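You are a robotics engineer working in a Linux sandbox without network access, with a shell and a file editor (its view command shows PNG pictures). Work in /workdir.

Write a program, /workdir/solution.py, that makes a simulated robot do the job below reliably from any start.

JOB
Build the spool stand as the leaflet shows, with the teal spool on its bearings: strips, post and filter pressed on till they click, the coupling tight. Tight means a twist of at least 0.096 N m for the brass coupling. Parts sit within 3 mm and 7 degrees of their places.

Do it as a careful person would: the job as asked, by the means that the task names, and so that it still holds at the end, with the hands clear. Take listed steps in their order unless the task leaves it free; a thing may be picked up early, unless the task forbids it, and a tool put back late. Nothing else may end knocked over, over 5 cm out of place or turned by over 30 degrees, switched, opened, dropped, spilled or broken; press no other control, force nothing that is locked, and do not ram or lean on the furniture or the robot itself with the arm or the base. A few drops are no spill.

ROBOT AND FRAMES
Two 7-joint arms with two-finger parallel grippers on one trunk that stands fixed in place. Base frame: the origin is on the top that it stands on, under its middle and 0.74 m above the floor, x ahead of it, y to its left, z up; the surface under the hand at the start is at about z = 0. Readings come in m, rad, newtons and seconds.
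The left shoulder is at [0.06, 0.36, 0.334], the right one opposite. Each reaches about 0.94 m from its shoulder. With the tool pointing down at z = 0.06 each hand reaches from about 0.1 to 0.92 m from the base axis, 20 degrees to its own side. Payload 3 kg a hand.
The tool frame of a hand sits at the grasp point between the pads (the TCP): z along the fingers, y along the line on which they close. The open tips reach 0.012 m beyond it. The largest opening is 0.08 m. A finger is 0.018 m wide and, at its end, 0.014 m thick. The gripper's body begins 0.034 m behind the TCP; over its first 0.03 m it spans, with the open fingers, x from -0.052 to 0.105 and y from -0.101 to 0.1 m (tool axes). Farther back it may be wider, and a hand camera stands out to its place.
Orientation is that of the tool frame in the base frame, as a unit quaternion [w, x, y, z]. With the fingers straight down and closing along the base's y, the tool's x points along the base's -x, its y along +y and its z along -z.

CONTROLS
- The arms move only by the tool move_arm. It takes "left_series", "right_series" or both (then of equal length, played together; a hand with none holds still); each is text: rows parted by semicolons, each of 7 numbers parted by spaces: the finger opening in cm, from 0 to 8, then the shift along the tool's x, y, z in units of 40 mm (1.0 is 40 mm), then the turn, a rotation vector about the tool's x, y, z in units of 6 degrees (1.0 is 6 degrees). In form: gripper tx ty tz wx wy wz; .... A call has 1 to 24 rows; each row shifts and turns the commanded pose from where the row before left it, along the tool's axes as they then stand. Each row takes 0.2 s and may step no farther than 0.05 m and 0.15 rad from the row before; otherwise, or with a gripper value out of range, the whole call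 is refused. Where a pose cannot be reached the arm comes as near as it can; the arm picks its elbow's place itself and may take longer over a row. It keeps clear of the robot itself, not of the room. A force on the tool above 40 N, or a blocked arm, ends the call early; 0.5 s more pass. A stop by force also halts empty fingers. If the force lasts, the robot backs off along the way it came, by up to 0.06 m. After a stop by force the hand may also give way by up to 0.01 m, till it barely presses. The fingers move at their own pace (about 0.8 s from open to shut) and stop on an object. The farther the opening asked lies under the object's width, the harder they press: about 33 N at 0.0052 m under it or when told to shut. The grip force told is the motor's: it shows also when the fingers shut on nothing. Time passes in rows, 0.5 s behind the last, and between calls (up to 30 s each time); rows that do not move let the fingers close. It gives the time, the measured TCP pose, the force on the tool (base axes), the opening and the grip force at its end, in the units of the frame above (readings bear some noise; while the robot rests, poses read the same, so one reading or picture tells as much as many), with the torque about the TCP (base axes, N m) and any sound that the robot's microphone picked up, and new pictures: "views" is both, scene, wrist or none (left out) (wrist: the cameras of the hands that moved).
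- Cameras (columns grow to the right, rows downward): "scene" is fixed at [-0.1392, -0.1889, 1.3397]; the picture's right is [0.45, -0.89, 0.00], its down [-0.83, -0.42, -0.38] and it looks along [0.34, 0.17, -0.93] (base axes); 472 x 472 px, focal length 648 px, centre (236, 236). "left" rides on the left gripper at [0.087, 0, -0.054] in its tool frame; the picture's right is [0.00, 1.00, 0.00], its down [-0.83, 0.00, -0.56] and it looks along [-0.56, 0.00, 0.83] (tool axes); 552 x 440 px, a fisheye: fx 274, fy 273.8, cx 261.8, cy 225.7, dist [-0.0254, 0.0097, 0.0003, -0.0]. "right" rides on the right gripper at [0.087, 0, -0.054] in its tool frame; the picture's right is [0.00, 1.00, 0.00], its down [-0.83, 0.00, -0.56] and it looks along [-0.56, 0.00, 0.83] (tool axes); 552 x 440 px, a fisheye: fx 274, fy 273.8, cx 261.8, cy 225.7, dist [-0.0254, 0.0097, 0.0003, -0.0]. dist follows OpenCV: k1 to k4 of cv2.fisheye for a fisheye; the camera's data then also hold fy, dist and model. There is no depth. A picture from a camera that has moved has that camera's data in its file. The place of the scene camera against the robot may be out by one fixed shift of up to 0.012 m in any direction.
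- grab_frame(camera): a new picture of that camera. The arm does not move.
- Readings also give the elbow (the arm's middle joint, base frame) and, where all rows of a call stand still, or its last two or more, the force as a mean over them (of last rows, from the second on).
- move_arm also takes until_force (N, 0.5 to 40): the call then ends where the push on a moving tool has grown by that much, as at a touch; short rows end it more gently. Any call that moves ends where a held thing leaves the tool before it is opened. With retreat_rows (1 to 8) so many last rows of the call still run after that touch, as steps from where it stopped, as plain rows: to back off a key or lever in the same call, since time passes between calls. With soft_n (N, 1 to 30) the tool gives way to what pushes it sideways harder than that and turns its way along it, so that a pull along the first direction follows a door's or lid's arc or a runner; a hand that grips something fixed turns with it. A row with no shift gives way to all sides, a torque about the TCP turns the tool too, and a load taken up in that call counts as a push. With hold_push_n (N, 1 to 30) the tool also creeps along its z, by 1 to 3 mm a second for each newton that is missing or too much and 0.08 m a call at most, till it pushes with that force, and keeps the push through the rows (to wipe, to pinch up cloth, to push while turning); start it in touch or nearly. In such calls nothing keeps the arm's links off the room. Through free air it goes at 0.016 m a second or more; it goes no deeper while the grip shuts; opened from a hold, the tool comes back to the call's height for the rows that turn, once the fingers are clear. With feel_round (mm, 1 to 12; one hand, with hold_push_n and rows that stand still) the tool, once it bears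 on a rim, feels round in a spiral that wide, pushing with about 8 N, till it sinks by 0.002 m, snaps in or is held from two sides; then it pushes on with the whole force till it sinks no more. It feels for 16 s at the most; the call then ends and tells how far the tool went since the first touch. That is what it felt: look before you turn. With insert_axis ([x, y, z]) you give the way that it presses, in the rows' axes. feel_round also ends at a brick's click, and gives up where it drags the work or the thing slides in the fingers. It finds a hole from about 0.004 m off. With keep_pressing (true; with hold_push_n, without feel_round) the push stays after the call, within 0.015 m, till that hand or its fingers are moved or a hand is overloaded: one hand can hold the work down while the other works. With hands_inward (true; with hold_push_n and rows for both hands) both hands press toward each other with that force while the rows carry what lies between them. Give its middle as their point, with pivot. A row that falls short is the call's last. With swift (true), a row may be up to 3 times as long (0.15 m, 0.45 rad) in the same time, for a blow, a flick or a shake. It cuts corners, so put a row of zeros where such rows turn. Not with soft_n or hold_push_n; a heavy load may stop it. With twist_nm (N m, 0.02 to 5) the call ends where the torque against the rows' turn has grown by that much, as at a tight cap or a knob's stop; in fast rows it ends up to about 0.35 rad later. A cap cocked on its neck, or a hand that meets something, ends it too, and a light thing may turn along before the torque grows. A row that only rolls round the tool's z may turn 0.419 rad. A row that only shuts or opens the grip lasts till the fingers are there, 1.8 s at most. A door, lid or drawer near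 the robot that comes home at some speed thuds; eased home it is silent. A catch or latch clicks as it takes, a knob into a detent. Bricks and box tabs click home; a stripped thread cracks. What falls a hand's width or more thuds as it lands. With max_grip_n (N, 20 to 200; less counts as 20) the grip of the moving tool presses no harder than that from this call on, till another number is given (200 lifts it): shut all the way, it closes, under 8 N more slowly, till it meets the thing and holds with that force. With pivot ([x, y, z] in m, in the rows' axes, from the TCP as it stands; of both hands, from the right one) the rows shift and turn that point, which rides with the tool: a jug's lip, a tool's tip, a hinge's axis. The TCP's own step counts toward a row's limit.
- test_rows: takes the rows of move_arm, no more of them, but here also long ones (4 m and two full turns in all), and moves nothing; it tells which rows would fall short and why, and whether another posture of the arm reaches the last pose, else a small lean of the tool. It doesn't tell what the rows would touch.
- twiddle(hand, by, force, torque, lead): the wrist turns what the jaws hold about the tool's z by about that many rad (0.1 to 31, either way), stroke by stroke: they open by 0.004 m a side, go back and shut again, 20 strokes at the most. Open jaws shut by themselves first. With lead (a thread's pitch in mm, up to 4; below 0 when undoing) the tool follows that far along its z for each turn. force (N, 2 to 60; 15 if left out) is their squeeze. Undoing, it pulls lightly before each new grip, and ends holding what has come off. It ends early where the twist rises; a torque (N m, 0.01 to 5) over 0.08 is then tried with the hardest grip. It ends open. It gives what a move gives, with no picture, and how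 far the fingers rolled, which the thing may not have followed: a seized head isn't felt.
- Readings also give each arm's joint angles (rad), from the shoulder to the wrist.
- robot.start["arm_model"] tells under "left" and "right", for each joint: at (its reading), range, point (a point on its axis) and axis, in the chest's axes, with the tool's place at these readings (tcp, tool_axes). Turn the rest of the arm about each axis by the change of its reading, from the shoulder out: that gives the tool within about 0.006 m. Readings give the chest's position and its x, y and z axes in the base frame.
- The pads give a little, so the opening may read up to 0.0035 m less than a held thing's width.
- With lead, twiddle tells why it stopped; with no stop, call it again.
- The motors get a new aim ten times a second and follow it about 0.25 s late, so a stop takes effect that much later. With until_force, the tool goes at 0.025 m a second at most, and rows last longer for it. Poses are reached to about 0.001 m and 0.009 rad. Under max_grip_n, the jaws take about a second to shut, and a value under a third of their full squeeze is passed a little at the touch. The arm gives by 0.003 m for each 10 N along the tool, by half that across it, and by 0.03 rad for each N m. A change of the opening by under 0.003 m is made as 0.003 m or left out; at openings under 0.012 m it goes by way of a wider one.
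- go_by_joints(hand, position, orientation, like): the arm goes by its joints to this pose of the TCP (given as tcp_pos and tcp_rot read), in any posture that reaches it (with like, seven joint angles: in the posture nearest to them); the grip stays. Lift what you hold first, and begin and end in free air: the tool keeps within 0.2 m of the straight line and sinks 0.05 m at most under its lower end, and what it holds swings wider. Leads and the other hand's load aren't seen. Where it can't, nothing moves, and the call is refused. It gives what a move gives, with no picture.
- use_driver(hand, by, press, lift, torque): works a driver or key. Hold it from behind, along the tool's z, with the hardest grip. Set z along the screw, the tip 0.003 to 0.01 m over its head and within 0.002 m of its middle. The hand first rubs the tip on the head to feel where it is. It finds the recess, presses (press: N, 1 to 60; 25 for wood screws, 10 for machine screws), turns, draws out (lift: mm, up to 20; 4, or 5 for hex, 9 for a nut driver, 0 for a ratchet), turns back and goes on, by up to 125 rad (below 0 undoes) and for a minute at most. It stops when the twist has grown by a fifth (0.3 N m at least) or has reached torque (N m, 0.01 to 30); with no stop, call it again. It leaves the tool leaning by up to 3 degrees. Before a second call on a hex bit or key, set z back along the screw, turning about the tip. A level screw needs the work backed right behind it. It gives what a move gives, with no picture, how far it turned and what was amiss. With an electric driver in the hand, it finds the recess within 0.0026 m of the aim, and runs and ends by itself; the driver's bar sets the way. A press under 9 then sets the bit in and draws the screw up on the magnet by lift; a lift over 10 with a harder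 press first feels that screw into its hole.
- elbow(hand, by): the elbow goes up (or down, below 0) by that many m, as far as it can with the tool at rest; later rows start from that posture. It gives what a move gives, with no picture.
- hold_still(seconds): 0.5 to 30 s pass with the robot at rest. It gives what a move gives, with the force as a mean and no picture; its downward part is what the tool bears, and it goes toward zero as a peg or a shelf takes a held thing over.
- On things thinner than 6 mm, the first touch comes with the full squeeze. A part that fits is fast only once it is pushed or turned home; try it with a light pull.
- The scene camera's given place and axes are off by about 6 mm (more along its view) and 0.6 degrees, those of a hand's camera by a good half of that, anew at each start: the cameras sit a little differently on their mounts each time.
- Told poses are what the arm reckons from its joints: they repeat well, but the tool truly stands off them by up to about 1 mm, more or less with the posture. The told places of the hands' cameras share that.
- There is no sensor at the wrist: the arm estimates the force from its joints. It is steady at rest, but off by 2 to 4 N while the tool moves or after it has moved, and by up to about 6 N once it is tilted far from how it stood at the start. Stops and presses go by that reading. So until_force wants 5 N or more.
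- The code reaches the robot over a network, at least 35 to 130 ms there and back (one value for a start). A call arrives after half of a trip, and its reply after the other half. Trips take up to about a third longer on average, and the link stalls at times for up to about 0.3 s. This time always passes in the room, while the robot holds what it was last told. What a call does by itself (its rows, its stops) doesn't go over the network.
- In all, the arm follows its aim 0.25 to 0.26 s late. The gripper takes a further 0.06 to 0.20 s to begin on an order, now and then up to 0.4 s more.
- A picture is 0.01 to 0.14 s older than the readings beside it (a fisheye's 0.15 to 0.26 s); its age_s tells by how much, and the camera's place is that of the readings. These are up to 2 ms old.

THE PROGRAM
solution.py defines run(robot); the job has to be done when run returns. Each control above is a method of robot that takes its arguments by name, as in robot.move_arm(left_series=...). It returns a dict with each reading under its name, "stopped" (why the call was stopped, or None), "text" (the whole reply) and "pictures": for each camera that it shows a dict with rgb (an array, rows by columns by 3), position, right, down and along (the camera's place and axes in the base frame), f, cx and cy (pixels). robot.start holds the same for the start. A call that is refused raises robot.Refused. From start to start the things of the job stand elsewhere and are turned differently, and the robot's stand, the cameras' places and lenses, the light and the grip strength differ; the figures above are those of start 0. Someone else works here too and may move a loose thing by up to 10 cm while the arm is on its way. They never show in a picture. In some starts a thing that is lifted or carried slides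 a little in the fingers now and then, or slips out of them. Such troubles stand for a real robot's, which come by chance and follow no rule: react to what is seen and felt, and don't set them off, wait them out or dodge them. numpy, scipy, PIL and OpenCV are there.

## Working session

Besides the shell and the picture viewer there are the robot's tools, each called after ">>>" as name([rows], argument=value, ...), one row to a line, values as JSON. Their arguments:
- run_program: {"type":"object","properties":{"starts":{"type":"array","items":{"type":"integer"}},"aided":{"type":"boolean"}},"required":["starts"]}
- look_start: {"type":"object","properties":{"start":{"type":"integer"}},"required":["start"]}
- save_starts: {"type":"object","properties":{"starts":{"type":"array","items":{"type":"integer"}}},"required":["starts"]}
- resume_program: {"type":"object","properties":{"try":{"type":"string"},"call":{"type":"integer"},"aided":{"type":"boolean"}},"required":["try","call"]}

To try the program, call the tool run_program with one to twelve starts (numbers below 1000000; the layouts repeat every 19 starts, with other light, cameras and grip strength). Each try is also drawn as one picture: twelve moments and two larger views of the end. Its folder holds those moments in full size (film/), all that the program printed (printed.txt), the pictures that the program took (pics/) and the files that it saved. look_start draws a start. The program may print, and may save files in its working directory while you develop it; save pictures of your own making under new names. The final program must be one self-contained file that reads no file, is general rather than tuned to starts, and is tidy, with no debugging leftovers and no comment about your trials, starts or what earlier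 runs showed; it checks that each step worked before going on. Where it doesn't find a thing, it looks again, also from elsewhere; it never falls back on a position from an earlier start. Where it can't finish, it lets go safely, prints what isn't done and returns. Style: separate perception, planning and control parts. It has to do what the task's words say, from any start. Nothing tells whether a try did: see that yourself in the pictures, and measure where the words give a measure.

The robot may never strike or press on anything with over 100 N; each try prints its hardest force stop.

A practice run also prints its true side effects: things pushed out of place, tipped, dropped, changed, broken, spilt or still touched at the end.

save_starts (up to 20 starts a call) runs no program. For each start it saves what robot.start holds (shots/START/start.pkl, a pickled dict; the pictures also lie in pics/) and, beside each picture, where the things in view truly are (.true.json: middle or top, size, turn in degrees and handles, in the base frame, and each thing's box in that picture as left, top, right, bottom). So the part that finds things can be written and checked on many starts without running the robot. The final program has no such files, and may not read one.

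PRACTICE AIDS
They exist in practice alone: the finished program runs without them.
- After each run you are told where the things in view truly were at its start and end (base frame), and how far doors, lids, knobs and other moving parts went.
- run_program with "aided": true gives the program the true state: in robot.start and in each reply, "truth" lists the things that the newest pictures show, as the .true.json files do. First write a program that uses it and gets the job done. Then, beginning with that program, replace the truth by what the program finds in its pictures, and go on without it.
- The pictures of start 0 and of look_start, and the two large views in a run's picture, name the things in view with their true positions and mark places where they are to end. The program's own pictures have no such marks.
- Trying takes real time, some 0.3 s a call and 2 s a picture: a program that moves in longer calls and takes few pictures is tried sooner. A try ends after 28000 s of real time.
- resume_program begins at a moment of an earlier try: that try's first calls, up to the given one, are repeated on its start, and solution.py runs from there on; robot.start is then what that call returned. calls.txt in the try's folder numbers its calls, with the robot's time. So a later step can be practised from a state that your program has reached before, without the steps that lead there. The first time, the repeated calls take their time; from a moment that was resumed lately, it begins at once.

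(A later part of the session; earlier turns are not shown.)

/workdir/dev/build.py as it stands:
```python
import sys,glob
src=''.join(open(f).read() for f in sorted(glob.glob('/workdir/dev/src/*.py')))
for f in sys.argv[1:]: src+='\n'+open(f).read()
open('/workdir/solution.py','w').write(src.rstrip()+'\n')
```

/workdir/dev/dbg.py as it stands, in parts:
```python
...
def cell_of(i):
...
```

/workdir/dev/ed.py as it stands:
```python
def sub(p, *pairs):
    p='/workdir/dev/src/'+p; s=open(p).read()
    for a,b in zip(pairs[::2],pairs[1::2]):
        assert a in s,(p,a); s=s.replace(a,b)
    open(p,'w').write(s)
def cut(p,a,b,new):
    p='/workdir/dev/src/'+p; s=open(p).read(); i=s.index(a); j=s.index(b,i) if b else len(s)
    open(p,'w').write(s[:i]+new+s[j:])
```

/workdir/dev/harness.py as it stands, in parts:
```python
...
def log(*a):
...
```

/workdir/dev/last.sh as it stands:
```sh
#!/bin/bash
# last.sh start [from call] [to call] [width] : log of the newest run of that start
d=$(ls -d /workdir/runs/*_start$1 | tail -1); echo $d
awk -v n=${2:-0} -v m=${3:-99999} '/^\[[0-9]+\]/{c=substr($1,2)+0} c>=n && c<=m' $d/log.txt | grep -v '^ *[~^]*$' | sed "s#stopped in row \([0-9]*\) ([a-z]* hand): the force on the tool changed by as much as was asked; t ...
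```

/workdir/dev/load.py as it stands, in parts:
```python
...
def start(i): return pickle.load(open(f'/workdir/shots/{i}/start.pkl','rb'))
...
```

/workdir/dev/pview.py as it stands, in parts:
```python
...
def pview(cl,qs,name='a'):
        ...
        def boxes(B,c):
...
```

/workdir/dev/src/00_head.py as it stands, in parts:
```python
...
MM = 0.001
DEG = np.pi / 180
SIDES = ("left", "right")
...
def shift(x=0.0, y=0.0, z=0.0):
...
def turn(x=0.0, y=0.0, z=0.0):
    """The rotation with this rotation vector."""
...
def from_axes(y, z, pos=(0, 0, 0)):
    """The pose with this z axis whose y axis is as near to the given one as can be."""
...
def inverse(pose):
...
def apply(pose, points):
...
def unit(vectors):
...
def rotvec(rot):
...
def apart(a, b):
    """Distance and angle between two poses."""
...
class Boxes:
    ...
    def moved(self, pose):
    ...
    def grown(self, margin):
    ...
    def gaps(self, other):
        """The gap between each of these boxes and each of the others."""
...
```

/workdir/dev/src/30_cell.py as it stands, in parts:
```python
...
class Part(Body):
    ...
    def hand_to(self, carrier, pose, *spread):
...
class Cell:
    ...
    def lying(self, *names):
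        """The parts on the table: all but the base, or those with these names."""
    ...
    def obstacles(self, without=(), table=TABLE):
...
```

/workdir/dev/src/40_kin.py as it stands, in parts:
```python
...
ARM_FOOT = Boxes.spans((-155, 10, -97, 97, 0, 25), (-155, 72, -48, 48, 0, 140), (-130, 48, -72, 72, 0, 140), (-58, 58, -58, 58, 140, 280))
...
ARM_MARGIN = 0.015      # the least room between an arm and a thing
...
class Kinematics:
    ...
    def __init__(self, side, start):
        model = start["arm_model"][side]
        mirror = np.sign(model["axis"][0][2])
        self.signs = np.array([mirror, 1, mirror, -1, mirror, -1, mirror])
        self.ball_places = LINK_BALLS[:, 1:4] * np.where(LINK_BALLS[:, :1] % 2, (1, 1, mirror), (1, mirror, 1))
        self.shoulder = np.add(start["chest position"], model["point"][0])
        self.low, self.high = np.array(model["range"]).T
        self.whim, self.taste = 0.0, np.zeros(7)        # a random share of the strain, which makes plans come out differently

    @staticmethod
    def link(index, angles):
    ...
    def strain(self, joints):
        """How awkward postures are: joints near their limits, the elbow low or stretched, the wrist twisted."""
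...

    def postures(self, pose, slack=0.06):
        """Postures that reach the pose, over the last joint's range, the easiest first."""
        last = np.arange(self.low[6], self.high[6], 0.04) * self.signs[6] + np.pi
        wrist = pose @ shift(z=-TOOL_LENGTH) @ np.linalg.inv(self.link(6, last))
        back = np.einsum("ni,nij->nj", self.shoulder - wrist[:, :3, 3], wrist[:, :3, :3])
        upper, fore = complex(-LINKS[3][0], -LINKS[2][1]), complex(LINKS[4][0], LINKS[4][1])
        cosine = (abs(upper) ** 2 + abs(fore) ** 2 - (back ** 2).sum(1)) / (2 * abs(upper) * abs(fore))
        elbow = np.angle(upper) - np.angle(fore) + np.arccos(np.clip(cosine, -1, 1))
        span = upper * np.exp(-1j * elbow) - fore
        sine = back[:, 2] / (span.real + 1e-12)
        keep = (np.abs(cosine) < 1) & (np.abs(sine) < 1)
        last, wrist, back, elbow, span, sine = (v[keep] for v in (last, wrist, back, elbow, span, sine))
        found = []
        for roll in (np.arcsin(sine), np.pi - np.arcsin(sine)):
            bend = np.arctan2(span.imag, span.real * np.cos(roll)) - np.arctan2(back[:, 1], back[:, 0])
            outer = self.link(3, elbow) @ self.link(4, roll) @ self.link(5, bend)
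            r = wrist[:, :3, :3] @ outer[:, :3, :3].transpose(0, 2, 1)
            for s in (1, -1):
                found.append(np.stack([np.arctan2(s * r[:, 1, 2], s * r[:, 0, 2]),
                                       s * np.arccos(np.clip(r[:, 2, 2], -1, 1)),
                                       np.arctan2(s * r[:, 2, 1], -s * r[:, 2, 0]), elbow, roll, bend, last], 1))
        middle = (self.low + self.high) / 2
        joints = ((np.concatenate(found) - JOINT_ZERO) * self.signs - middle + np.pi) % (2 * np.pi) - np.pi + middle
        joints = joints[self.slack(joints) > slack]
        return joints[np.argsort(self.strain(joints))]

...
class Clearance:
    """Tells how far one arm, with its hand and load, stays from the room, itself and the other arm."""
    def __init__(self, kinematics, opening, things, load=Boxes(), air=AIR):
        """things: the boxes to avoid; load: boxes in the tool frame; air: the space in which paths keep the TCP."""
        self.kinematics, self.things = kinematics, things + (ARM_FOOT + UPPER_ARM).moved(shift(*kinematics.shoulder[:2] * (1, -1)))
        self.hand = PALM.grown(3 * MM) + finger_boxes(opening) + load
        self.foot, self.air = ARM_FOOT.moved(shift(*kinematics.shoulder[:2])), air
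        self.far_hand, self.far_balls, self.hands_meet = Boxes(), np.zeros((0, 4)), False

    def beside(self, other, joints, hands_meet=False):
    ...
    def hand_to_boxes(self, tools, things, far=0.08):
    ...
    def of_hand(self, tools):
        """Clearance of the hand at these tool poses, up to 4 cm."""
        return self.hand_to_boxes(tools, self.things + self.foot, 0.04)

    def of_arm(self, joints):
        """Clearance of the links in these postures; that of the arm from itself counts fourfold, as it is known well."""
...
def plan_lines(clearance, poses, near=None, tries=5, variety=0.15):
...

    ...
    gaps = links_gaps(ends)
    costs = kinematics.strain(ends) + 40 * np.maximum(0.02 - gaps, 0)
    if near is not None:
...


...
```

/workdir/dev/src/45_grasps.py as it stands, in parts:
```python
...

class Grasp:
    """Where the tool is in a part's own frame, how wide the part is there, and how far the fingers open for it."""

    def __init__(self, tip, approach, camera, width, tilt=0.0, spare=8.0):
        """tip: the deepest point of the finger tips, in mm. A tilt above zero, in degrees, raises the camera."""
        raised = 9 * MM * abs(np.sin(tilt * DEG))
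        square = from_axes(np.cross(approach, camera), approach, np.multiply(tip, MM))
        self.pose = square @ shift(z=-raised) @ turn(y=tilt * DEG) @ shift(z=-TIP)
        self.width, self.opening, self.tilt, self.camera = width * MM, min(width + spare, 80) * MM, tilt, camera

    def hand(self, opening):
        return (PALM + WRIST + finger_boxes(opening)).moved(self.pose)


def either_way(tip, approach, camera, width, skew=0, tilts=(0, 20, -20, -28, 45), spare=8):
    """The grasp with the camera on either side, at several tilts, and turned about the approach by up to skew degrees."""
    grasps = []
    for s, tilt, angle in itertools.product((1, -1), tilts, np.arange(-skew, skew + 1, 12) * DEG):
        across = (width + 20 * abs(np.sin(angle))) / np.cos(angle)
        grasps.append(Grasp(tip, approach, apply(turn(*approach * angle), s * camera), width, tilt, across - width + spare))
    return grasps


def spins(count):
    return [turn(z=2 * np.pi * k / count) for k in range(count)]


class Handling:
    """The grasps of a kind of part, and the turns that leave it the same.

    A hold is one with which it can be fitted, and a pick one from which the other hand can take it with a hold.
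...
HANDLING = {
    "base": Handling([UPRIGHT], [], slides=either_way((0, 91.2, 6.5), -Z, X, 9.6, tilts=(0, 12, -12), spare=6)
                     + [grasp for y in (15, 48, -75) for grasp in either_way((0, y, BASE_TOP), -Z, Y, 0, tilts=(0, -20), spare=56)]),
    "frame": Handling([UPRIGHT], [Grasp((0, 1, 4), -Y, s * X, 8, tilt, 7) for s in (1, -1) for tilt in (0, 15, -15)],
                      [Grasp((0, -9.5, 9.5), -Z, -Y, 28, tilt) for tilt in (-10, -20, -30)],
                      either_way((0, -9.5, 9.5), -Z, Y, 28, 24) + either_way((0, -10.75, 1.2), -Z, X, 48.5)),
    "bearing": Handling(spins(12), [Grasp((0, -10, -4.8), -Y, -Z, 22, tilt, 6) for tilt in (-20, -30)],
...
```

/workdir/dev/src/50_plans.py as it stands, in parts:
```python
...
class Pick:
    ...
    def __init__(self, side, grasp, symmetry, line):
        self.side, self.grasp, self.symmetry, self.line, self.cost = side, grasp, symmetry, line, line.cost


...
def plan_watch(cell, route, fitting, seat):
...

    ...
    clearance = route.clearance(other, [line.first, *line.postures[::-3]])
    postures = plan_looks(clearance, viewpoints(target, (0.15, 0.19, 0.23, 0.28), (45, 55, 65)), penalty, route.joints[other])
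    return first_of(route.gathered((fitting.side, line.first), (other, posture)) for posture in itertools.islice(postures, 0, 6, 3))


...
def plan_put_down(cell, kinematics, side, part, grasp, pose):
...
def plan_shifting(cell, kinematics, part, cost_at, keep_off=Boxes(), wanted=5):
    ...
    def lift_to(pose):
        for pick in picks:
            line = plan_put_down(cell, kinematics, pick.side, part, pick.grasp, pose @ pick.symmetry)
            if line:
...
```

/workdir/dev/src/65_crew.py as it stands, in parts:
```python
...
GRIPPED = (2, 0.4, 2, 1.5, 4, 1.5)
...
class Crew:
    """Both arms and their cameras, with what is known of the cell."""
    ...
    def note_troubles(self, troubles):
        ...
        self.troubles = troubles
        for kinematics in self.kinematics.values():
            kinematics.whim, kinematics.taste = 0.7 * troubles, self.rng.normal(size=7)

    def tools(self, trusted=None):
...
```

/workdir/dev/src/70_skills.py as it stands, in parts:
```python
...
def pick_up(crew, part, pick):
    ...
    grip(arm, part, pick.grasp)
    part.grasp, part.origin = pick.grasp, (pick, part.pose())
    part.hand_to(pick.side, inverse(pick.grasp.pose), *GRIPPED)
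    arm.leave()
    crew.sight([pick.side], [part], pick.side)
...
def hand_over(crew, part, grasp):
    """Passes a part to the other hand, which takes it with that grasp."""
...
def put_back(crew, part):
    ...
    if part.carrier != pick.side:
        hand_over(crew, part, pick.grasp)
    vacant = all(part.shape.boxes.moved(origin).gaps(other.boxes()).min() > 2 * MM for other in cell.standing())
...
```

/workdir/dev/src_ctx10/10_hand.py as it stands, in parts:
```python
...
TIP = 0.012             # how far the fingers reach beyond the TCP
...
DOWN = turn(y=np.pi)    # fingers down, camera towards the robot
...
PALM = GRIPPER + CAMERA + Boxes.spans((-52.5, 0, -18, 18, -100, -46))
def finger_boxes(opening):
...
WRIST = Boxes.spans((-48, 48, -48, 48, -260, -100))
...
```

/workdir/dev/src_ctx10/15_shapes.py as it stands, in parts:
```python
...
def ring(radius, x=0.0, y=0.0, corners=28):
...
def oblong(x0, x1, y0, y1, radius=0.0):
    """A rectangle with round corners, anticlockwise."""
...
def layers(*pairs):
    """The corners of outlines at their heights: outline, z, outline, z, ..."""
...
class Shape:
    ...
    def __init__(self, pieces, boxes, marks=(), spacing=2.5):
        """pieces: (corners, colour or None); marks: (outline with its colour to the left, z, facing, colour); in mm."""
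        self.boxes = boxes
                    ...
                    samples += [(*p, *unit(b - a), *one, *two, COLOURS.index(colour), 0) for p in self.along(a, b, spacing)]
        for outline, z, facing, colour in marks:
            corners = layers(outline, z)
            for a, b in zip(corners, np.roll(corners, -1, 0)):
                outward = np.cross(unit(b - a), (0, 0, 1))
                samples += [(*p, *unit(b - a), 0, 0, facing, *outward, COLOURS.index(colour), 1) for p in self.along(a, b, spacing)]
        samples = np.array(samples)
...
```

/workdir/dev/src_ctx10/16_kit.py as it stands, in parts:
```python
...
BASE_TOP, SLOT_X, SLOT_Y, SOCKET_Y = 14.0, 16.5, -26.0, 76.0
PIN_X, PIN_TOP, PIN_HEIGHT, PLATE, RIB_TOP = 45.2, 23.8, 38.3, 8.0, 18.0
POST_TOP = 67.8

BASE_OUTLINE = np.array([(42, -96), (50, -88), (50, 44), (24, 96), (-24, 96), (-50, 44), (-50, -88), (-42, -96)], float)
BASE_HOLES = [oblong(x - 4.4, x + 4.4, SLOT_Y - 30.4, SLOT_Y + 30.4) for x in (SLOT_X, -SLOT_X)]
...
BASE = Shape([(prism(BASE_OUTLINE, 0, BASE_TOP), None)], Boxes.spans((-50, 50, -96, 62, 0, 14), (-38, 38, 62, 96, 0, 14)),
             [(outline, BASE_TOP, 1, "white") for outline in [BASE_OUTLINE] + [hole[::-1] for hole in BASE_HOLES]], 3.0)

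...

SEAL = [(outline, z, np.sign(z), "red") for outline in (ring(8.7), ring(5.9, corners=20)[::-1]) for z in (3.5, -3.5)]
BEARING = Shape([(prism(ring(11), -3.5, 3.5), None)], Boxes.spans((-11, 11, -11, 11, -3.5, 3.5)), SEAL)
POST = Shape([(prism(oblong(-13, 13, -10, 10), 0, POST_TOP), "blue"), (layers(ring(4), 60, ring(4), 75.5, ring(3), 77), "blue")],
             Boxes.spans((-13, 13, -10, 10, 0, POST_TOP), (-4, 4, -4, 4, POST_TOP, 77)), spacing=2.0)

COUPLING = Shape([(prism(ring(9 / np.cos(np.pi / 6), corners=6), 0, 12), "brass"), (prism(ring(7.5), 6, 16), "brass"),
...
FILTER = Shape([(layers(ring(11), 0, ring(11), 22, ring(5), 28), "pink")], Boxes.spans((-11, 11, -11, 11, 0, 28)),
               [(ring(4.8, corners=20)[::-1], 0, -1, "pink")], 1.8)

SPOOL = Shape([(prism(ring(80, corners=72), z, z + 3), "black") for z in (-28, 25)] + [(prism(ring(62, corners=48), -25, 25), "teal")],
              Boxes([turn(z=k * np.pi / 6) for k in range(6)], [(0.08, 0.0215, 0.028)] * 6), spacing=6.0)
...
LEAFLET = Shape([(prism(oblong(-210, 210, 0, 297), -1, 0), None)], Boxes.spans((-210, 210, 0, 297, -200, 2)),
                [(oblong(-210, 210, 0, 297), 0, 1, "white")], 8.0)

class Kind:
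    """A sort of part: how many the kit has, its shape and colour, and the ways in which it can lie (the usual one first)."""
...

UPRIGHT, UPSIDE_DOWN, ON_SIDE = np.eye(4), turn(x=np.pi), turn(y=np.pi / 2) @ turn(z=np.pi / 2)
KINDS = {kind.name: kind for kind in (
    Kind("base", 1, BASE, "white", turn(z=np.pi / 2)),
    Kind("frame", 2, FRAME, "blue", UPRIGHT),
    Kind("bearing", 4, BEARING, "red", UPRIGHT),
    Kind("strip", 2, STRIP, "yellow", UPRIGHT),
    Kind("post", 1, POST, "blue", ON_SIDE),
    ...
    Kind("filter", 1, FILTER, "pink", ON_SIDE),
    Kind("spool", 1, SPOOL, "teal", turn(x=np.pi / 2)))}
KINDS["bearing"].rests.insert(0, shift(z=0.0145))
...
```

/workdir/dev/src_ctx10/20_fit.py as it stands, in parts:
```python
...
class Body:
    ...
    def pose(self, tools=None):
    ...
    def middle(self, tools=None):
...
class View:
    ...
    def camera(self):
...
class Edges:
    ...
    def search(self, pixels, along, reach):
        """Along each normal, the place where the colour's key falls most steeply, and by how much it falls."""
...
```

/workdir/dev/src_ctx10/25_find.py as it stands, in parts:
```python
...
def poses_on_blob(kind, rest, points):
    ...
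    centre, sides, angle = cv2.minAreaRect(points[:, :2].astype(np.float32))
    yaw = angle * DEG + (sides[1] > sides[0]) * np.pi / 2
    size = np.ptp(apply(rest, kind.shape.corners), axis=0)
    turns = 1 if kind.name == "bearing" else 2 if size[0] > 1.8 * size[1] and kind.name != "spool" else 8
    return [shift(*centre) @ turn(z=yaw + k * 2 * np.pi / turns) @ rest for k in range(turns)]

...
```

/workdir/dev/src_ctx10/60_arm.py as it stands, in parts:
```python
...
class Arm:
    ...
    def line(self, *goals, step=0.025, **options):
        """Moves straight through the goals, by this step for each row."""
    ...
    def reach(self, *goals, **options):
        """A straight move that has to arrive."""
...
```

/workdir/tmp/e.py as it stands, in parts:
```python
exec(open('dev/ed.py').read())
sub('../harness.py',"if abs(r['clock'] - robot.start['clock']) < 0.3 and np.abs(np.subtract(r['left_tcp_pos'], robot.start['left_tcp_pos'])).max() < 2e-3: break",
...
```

View /workdir/tmp/a.png

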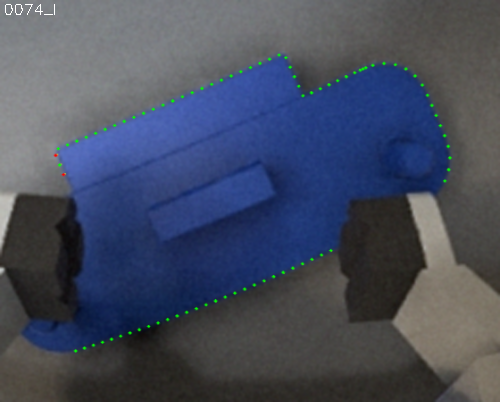

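```bash
cd /workdir; export OMP_NUM_THREADS=1 OPENBLAS_NUM_THREADS=1; python3 - <<'E'
exec(open('dev/ed.py').read())
# marks with attitudes
sub('15_shapes.py','''        """pieces: (corners, colour or None); marks: (outline with its colour to the left, z, facing, colour); in mm."""''',
'''        """pieces: (corners, colour or None); marks: (outline with its colour to the left, its z, how it is turned, colour); in mm."""''',
'''        for outline, z, facing, colour in marks:
            corners = layers(outline, z)
''','''        for outline, z, attitude, colour in marks:
            corners, facing = apply(attitude, layers(outline, z)), attitude[:3, 2]
''','np.cross(unit(b - a), (0, 0, 1))','np.cross(unit(b - a), facing)','*unit(b - a), 0, 0, facing, *outward','*unit(b - a), *facing, *outward')
sub('16_kit.py','''UPRIGHT, UPSIDE_DOWN, ON_SIDE = np.eye(4), turn(x=np.pi), turn(y=np.pi / 2) @ turn(z=np.pi / 2)
''','','''POST_TOP = 67.8
''','''POST_TOP = 67.8
UPRIGHT, UPSIDE_DOWN, ON_SIDE, ON_OTHER_SIDE = np.eye(4), turn(x=np.pi), turn(x=np.pi / 2), turn(y=np.pi / 2)
''','(outline, BASE_TOP, 1, "white")','(outline, BASE_TOP, UPRIGHT, "white")',
'[(outline, z, np.sign(z), "red") for outline in (ring(8.7), ring(5.9, corners=20)[::-1]) for z in (3.5, -3.5)]',
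'[(outline, 3.5, face, "red") for outline in (ring(8.7), ring(5.9, corners=20)[::-1]) for face in (UPRIGHT, UPSIDE_DOWN)]',
'''(-4, 4, -4, 4, POST_TOP, 77)), spacing=2.0)''','''(-4, 4, -4, 4, POST_TOP, 77)),
             [(oblong(-7, 7, 30.6, 59.5)[::-1], 10, turn(z=yaw) @ ON_SIDE, "blue") for yaw in (0, np.pi)], 2.0)''',
'[::-1], 0, -1, "pink")','[::-1], 0, UPSIDE_DOWN, "pink")','297), 0, 1, "white")','297), 0, UPRIGHT, "white")',
'Kind("spool", 1, SPOOL, "teal", turn(x=np.pi / 2))','Kind("spool", 1, SPOOL, "teal", ON_SIDE)')
# body margin and aversion
sub('40_kin.py','''        self.whim, self.taste = 0.0, np.zeros(7)        # a random share of the strain, which makes plans come out differently
''','''        self.whim, self.taste = 0.0, np.zeros(7)        # a random share of the strain, which makes plans come out differently
        self.shunned = []                               # tool poses at which the task at hand has failed
''','''    def postures(self, pose, slack=0.06):''','''    def aversion(self, tool):
        return sum(4 * np.exp(-np.sum(np.divide(apart(tool, other), (0.1, 0.4)) ** 2)) for other in self.shunned)

    def postures(self, pose, slack=0.06):''',
'''costs = kinematics.strain(ends) + 40 * np.maximum(0.02 - gaps, 0)''','''costs = kinematics.strain(ends) + 40 * np.maximum(0.02 - gaps, 0) + kinematics.aversion(poses[0])''',
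'''        self.foot, self.air = ARM_FOOT.moved(shift(*kinematics.shoulder[:2])), air
''','''        self.foot, self.air = ARM_FOOT.moved(shift(*kinematics.shoulder[:2])), air
        self.feet = (self.foot + self.foot.moved(shift(y=-2 * kinematics.shoulder[1]))).grown(ARM_MARGIN)
''','self.hand_to_boxes(tools, self.things + self.foot, 0.04)','self.hand_to_boxes(tools, self.things + self.feet, 0.04)')
sub('65_crew.py','''        for kinematics in self.kinematics.values():
            kinematics.whim, kinematics.taste = 0.7 * troubles, self.rng.normal(size=7)
''','''        for side, kinematics in self.kinematics.items():
            kinematics.whim, kinematics.taste = 0.7 * troubles, self.rng.normal(size=7)
            kinematics.shunned = kinematics.shunned + [self.arms[side].pose] if troubles > 1 else []
''')
# grasps that settle, with a risk
cut('45_grasps.py','class Grasp:','def spins(','''class Grasp:
    """Where the tool is in a part's own frame, how wide the part is there, and how far the fingers open for it."""

    def __init__(self, tip, approach, camera, width, tilt=0.0, spare=8.0):
        """tip: the deepest point of the finger tips, in mm. A tilt above zero, in degrees, raises the camera."""
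        raised = 9 * MM * abs(np.sin(tilt * DEG))
        square = from_axes(np.cross(approach, camera), approach, np.multiply(tip, MM))
        self.pose = square @ shift(z=-raised) @ turn(y=tilt * DEG) @ shift(z=-TIP)
        self.width, self.opening, self.tilt, self.camera = width * MM, min(width + spare, 80) * MM, tilt, camera
        self.settled = self                             # the grasp that it becomes as the fingers shut
        self.risk = max(abs(tilt) - 24, 0) / 20         # a cost for how little of the pads it uses

    def hand(self, opening):
        return (PALM + WRIST + finger_boxes(opening)).moved(self.pose)


def either_way(tip, approach, camera, width, skew=0, tilts=(0, 20, -20, -28, 40), spare=8):
    """The grasp with the camera on either side, at several tilts, and turned about the approach by up to skew degrees."""
    grasps = []
    for s, tilt in itertools.product((1, -1), tilts):
        square = Grasp(tip, approach, s * camera, width, tilt, spare)
        grasps.append(square)
        for angle in [sign * angle * DEG for sign in (1, -1) for angle in range(12, skew + 1, 12)]:
            across = (width + 20 * abs(np.sin(angle))) / np.cos(angle)
            grasps.append(Grasp(tip, approach, apply(turn(*approach * angle), s * camera), width, tilt, across - width + spare))
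            grasps[-1].settled, grasps[-1].risk = square, square.risk + 3 * abs(angle) * (1 + 3 * square.risk)
    return grasps


''')
sub('45_grasps.py','either_way((0, -9.5, 9.5), -Z, Y, 28, 24) + either_way((0, -10.75, 1.2), -Z, X, 48.5)','either_way((0, -9.5, 9.5), -Z, Y, 28, 12, (0, 20, -20)) + either_way((0, -10.75, 1.2), -Z, X, 48.5, 12)')
sub('50_plans.py','self.side, self.grasp, self.symmetry, self.line, self.cost = side, grasp, symmetry, line, line.cost','self.side, self.grasp, self.symmetry, self.line, self.cost = side, grasp, symmetry, line, line.cost + grasp.risk',
'plan_put_down(cell, kinematics, pick.side, part, pick.grasp, pose @ pick.symmetry)','plan_put_down(cell, kinematics, pick.side, part, pick.grasp.settled, pose @ pick.symmetry)',
'(0.15, 0.19, 0.23, 0.28), (45, 55, 65))','(0.15, 0.19, 0.23, 0.28, 0.34, 0.4), (45, 55, 65))')
sub('70_skills.py','''    part.grasp, part.origin = pick.grasp, (pick, part.pose())
    part.hand_to(pick.side, inverse(pick.grasp.pose), *GRIPPED)
''','''    part.grasp, part.origin = pick.grasp.settled, (pick, part.pose())
    part.hand_to(pick.side, inverse(part.grasp.pose), *GRIPPED)
''','hand_over(crew, part, pick.grasp)','hand_over(crew, part, pick.grasp.settled)')
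E
python3 -c "
exec(open('dev/load.py').read()); print(KINDS['post'].rests[0].round(3))"; timeout 570 dev/par.sh dev/mock.py 0 1 2 6 7 8 9 13 | cut -c1-400
```

```text
[[ 1.     0.     0.     0.   ]
 [ 0.     0.    -1.     0.038]
 [ 0.     1.     0.     0.01 ]
 [ 0.     0.     0.     1.   ]]
1 done 12 calls 1006 z 0.60/0.29 carry 9.4 stray 0.01 gap 39@('strip', -1) 73s slide-base slide-strip-press0
0 done 12 calls 971 z 0.57/0.30 carry 9.1 stray 0.03 gap 36@('coupling',) 75s slide-base slide-strip-press0
6 done 12 calls 942 z 0.57/0.29 carry 9.5 stray 0.00 gap 29@('strip', -1) 57s slide-strip-press0
2 done 12 calls 957 z 0.57/0.31 carry 10.2 stray 0.09 gap 25@('filter',) 64s
7 done 12 calls 1022 z 0.58/0.29 carry 9.9 stray 0.01 gap 38@('bearing', -1, -1) 82s slide-base-press-79 slide-strip-press0
8 done 12 calls 1054 z 0.58/0.29 carry 11.1 stray 0.05 gap 34@('bearing', 1, 1) 83s slide-strip-press0 ('post',) Trouble: the arms find no free way.@travel<come_down
13 done 12 calls 1089 z 0.57/0.31 carry 13.2 stray 0.10 gap 40@('strip', 1) 90s slide-base slide-strip-press0
9 done 9 calls 875 z 0.58/0.28 carry 9.5 stray 0.02 gap 34@('strip', 1) 152s slide-base ('bearing', 1, 1) Trouble: the arms find no free way.@travel<bring slide-strip-press0 ('coupling',) Trouble: no hand can get at the coupling. ('coupling',) GIVEUP there have been too many troubles
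```

```bash
cd /workdir; export OMP_NUM_THREADS=1 OPENBLAS_NUM_THREADS=1; python3 - <<'E'
exec(open('dev/ed.py').read())
cut('25_find.py','''    yaw = angle * DEG + (sides''','''    return [shift(*centre)''','''    size = np.ptp(apply(rest, kind.shape.corners), axis=0)[:2]
    yaw = angle * DEG + (np.argmax(sides) - np.argmax(size)) * np.pi / 2
    turns = 2 if size.max() > 1.8 * size.min() and kind.name != "spool" else 1 if np.ptp(size) < 0.1 * MM else 8
''')
sub('16_kit.py','"white", turn(z=np.pi / 2))','"white", UPRIGHT)')
E
cat > tmp/t.py <<'E'
exec(open('/workdir/dev/pview.py').read().split("if __name__")[0])
import types
cell,arms,step=pickle.load(open('tmp/gu_9.pkl','rb'))
crew=Crew(types.SimpleNamespace(start=start(9))); K=crew.kinematics
p=cell.lying('coupling')[0]; print(pp(p.pose()),p.pose()[:3,2].round(2),K['left'].shoulder,cell.left_edge,[(p.name,p.middle().round(3)) for p in cell.lying()])
h=HANDLING[p.name]; best=[]
for g in h.picks+h.spares:
    for s in SIDES:
        cl=Clearance(K[s],g.opening,cell.obstacles([p]))
        for sy in h.symmetries:
            T=p.pose()@sy@g.pose
            if (T@turn(y=-g.tilt*DEG))[2,2]<-.95:
                Q=K[s].postures(T); best.append((round(cl.of_hand(T[None])[0]/MM),s,g.tilt,round(g.risk,1),len(Q),round(cl.of_arm(Q).max()/MM) if len(Q) else None,T[:3,0].round(1)))
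for b in sorted([b for b in best if b[4]],key=lambda b:-min(b[0],b[5]))[:8]: print(b)
for i in range(19):
    c=cell_of(i); ft=(ARM_FOOT.moved(shift(.06,.36))+ARM_FOOT.moved(shift(.06,-.36)))
    print(i,[(q.name[:2],int(q.boxes().gaps(ft).min()/MM)) for q in c.lying() if q.boxes().gaps(ft).min()<.07],end='; ')
E
python3 tmp/t.py
```

```text
[ 170.08  355.39    8.93] r[ 37.11 104.72 104.72] [0.63 0.78 0.  ] [0.06  0.36  0.334] 0.5726173731625006 [('spool', array([ 0.346, -0.198,  0.084])), ('filter', array([0.295, 0.252, 0.011])), ('coupling', array([0.177, 0.364, 0.009]))]
(-4, 'left', -28, 1.2, 51, 44, array([ 0.8, -0.4, -0.5]))
(-4, 'right', -28, 1.2, 50, 14, array([ 0.8, -0.4, -0.5]))
(-4, 'left', -28, 2.2, 51, -5, array([ 0.8,  0.4, -0.5]))
(-10, 'right', -20, 0.6, 46, -1, array([ 0.8, -0.4, -0.3]))
(-11, 'left', -20, 0.6, 89, 27, array([ 0.8, -0.4, -0.3]))
(-12, 'left', -20, 1.3, 90, 17, array([ 0.8,  0.4, -0.3]))
(-14, 'right', 40, 2.9, 50, 32, array([-0.7,  0.3,  0.6]))
(-15, 'right', 40, 0.8, 56, 24, array([-0.6,  0.5,  0.6]))
0 []; 1 []; 2 []; 3 []; 4 []; 5 [('po', 56), ('fi', 53)]; 6 [('fr', 18)]; 7 [('fr', 44)]; 8 [('sp', 66), ('fr', 47)]; 9 [('co', 29)]; 10 []; 11 [('fr', 64)]; 12 []; 13 [('fr', 24), ('be', 67)]; 14 [('fr', 32)]; 15 [('po', 65)]; 16 []; 17 [('fr', 50), ('co', 28)]; 18 []; 
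```

```bash
cd /workdir; cat > dev/x_foot.py <<'E'
def run(robot):
    crew = Crew(robot)
    crew.arms['right'].reach(shift(0.45,-0.3,0.3) @ DOWN)
    foot = ARM_FOOT.moved(shift(0.06, 0.36))
    def probe(side, p0, d, yaw, tilt):
        arm = crew.arms[side]; R = turn(z=yaw*DEG) @ DOWN @ turn(y=tilt*DEG)
        poses = [shift(*(np.array(p0)+k*0.006*np.array(d))) @ R for k in range(24)]
        rows, before = [], arm.aim
        for pose in poses:
            step = inverse(before) @ pose; before = pose
            rows.append(" ".join(f"{n:.5f}" for n in [3, *step[:3, 3] / 0.04, *rotvec(step) / (6 * DEG)]))
        t = robot.test_rows(**{side+'_series': '; '.join(rows)})['text']
        m = re.search(r'row (\d+): ([^;)]*)', t)
        if not m: return log(side, p0, yaw, tilt, 'all', t[:100].replace('\n',' '))
        k = int(m[1]) - 1; g = (PALM + finger_boxes(0.03)).moved(poses[k]).gaps(foot)
        log(side, 'yaw', yaw, 'tilt', tilt, 'first bad', poses[k][:3, 3].round(3), m[2][:44], 'gap', round(g.min() / MM), 'boxes', np.unravel_index(g.argmin(), g.shape)[0], np.unravel_index(g.argmin(), g.shape)[1])
    for yaw, tilt in itertools.product((180, 153, 129, -150, 90), (-28, 0)):
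        probe('left', (0.27, 0.364, 0.016), (-1, 0, 0), yaw, tilt)
    for yaw, tilt in itertools.product((180, 135, 90, 45), (-20, 0)):
        probe('left', (0.22, 0.19, 0.016), (-0.7, 0.7, 0), yaw, tilt)
    crew.arms['left'].reach(shift(0.5,0.4,0.4) @ DOWN)
    for yaw, tilt in itertools.product((33, 75, 120, 170), (-10,)):
        probe('right', (0.2, 0.13, 0.02), (-0.7, 0.7, 0), yaw, tilt)
        probe('right', (0.2, 0.13, 0.088), (-0.7, 0.7, 0), yaw, tilt)
E
python3 dev/build.py dev/harness.py dev/x_foot.py
```

```text
(no output)
```

>>> run_program(starts=[9], aided=true)

```text
start 9: the program ran to its end; ended at 7 s after 28 calls; force stops 0; side effects: none; picture: runs/068_start9/film.png
truly, at the start (base frame, m): white stand base middle [0.181, 0.113, 0.007], turned -46.0 degrees; blue side frame middle [0.47, 0.411, 0.012], turned -97.0 degrees; blue side frame middle [0.388, 0.027, 0.012], turned 112.0 degrees; ball bearing middle [0.211, -0.115, 0.015], turned -91.0 degrees; ball bearing middle [0.253, -0.116, 0.015], turned -91.0 degrees; ball bearing middle [0.295, -0.117, 0.015], turned -91.0 degrees; ball bearing middle [0.337, -0.118, 0.015], turned -91.0 degrees; teal filament spool middle [0.346, -0.196, 0.084], turned 9.0 degrees; yellow cover strip middle [0.362, 0.18, 0.005], turned -109.0 degrees; yellow cover strip middle [0.437, 0.242, 0.005], turned -88.0 degrees; blue guide post middle [0.279, 0.317, 0.01], turned -92.0 degrees; brass coupling middle [0.173, 0.366, 0.009], turned 52.0 degrees; pink dust filter middle [0.294, 0.252, 0.011], turned -22.0 degrees; leaflet middle [0.573, 0.075, 0.133], turned -91.0 degrees; grey spool chock middle [0.346, -0.196, 0.011], turned -81.0 degrees; grey bearing holder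 middle [0.274, -0.116, 0.008], turned -91.0 degrees
truly, at the end (base frame, m): white stand base middle [0.181, 0.113, 0.007], turned -46.0 degrees; blue side frame middle [0.47, 0.411, 0.012], turned -97.0 degrees; blue side frame middle [0.388, 0.027, 0.012], turned 112.0 degrees; ball bearing middle [0.211, -0.115, 0.015], turned -91.0 degrees; ball bearing middle [0.253, -0.116, 0.015], turned -91.0 degrees; ball bearing middle [0.295, -0.117, 0.015], turned -91.0 degrees; ball bearing middle [0.337, -0.118, 0.015], turned -91.0 degrees; teal filament spool middle [0.346, -0.196, 0.084], turned 9.0 degrees; yellow cover strip middle [0.362, 0.18, 0.005], turned -109.0 degrees; yellow cover strip middle [0.437, 0.242, 0.005], turned -88.0 degrees; blue guide post middle [0.279, 0.317, 0.01], turned -92.0 degrees; brass coupling middle [0.173, 0.366, 0.009], turned 52.0 degrees; pink dust filter middle [0.294, 0.252, 0.011], turned -22.0 degrees; blue radio module middle [0.375, -0.345, 0.007], turned -90.0 degrees; green motor driver middle [0.365, -0.4, 0.011], turned -90.0 degrees; green motor driver middle [0.315, -0.345, 0.011], turned -90.0 degrees
```

```bash
cd /workdir; dev/last.sh 9 0 999 150 | grep -v 't='
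```

```text
/workdir/runs/068_start9
[1] left yaw 180 tilt -28 first bad [0.27 0.364 0.016] the arm would meet the robot's body gap 113 boxes 5 1
[1] left yaw 180 tilt 0 first bad [0.21 0.364 0.016] the arm would meet the robot's body gap 26 boxes 5 1
[1] left yaw 153 tilt -28 first bad [0.186 0.364 0.016] joint 4, 7 at its end (1 is at the shoulder gap 23 boxes 0 1
[1] left yaw 153 tilt 0 first bad [0.21 0.364 0.016] the arm would meet the robot's body gap 23 boxes 1 1
[1] left yaw 129 tilt -28 first bad [0.216 0.364 0.016] the arm would meet the robot's body gap 11 boxes 0 1
[1] left yaw 129 tilt 0 first bad [0.24 0.364 0.016] the arm would meet the robot's body gap 14 boxes 1 1
[1] left yaw -150 tilt -28 first bad [0.198 0.364 0.016] joint 4, 7 at its end (1 is at the shoulder gap 33 boxes 0 1
[1] left yaw -150 tilt 0 first bad [0.27 0.364 0.016] the arm would meet the robot's body gap 75 boxes 1 1
[1] left yaw 90 tilt -28 first bad [0.258 0.364 0.016] the arm would meet the robot's body gap 24 boxes 0 1
[1] left yaw 90 tilt 0 first bad [0.258 0.364 0.016] the arm would meet the robot's body gap 24 boxes 0 1
[1] left yaw 180 tilt -20 first bad [0.22 0.19 0.016] the arm would meet the robot's body gap 78 boxes 2 1
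[1] left yaw 180 tilt 0 first bad [0.22 0.19 0.016] joint 4, 7 at its end (1 is at the shoulder gap 65 boxes 1 1
[1] left yaw 135 tilt -20 first bad [0.22 0.19 0.016] the arm would meet the robot's body gap 115 boxes 5 2
[1] left yaw 135 tilt 0 first bad [0.161 0.249 0.016] the arm would meet the robot's body gap 13 boxes 5 2
[1] left yaw 90 tilt -20 first bad [0.165 0.245 0.016] joint 4 at its end (1 is at the shoulder gap 31 boxes 6 2
[1] left yaw 90 tilt 0 first bad [0.174 0.236 0.016] the arm would meet the robot's body gap 21 boxes 2 2
[1] left yaw 45 tilt -20 first bad [0.195 0.215 0.016] the arm would meet the robot's body gap 11 boxes 0 2
[1] left yaw 45 tilt 0 first bad [0.195 0.215 0.016] the arm would meet the robot's body gap 11 boxes 0 1
[2] right yaw 33 tilt -10 first bad [0.15 0.18 0.02] the arm would meet the robot's body gap 15 boxes 0 2
[2] right yaw 33 tilt -10 first bad [0.15 0.18 0.088] the arm would meet the robot's body gap 15 boxes 0 2
[2] right yaw 75 tilt -10 first bad [0.103 0.227 0.02] the arm would meet the robot's body gap 15 boxes 5 2
[2] right yaw 75 tilt -10 first bad [0.108 0.222 0.088] the arm would meet the other arm gap 19 boxes 5 2
[2] right yaw 120 tilt -10 first bad [0.108 0.222 0.02] the arm would meet the robot's body gap 19 boxes 5 2
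[2] right yaw 120 tilt -10 first bad [0.103 0.227 0.088] the arm would meet the robot's body gap 15 boxes 5 2
[2] right yaw 170 tilt -10 first bad [0.129 0.201 0.02] the arm would meet the robot's body gap 8 boxes 0 1
[2] right yaw 170 tilt -10 first bad [0.129 0.201 0.088] the arm would meet the robot's body gap 8 boxes 0 1
```

```bash
cd /workdir && ls dev dev/src && wc -l dev/src/* && ls runs | tail -20
```

```text
dev:
brief.sh
build.py
crop.py
dbg.py
ed.py
fits.py
harness.py
kin0.py
last.sh
lib0.py
load.py
mkcells.py
mock.py
par.sh
plot.py
pview.py
refine.py
src
src_ctx10
src_ctx5
t1.py
t_find.py
t_fit.py
t_plan.py
vis.py
x1.py
x2.py
x_bear.py
x_foot.py
x_leaf.py
x_probe.py
x_strip.py
x_survey.py
xlib.py

dev/src:
00_head.py
10_hand.py
15_shapes.py
16_kit.py
20_fit.py
25_find.py
30_cell.py
40_kin.py
45_grasps.py
50_plans.py
60_arm.py
65_crew.py
68_survey.py
70_skills.py
75_fitting.py
80_task.py
   172 dev/src/00_head.py
    27 dev/src/10_hand.py
    86 dev/src/15_shapes.py
    71 dev/src/16_kit.py
   265 dev/src/20_fit.py
   128 dev/src/25_find.py
   193 dev/src/30_cell.py
   457 dev/src/40_kin.py
   153 dev/src/45_grasps.py
   327 dev/src/50_plans.py
   128 dev/src/60_arm.py
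    92 dev/src/65_crew.py
    86 dev/src/68_survey.py
   188 dev/src/70_skills.py
   290 dev/src/75_fitting.py
    88 dev/src/80_task.py
  2751 total
058_start12
059_start12
060_start12
061_start12
062_start12
063_start0
063_start1
063_start3
063_start4
064_start0
064_start1
064_start2
064_start5
065_start1
066_start1
067_start2
067_start6
067_start7
067_start8
068_start9
```

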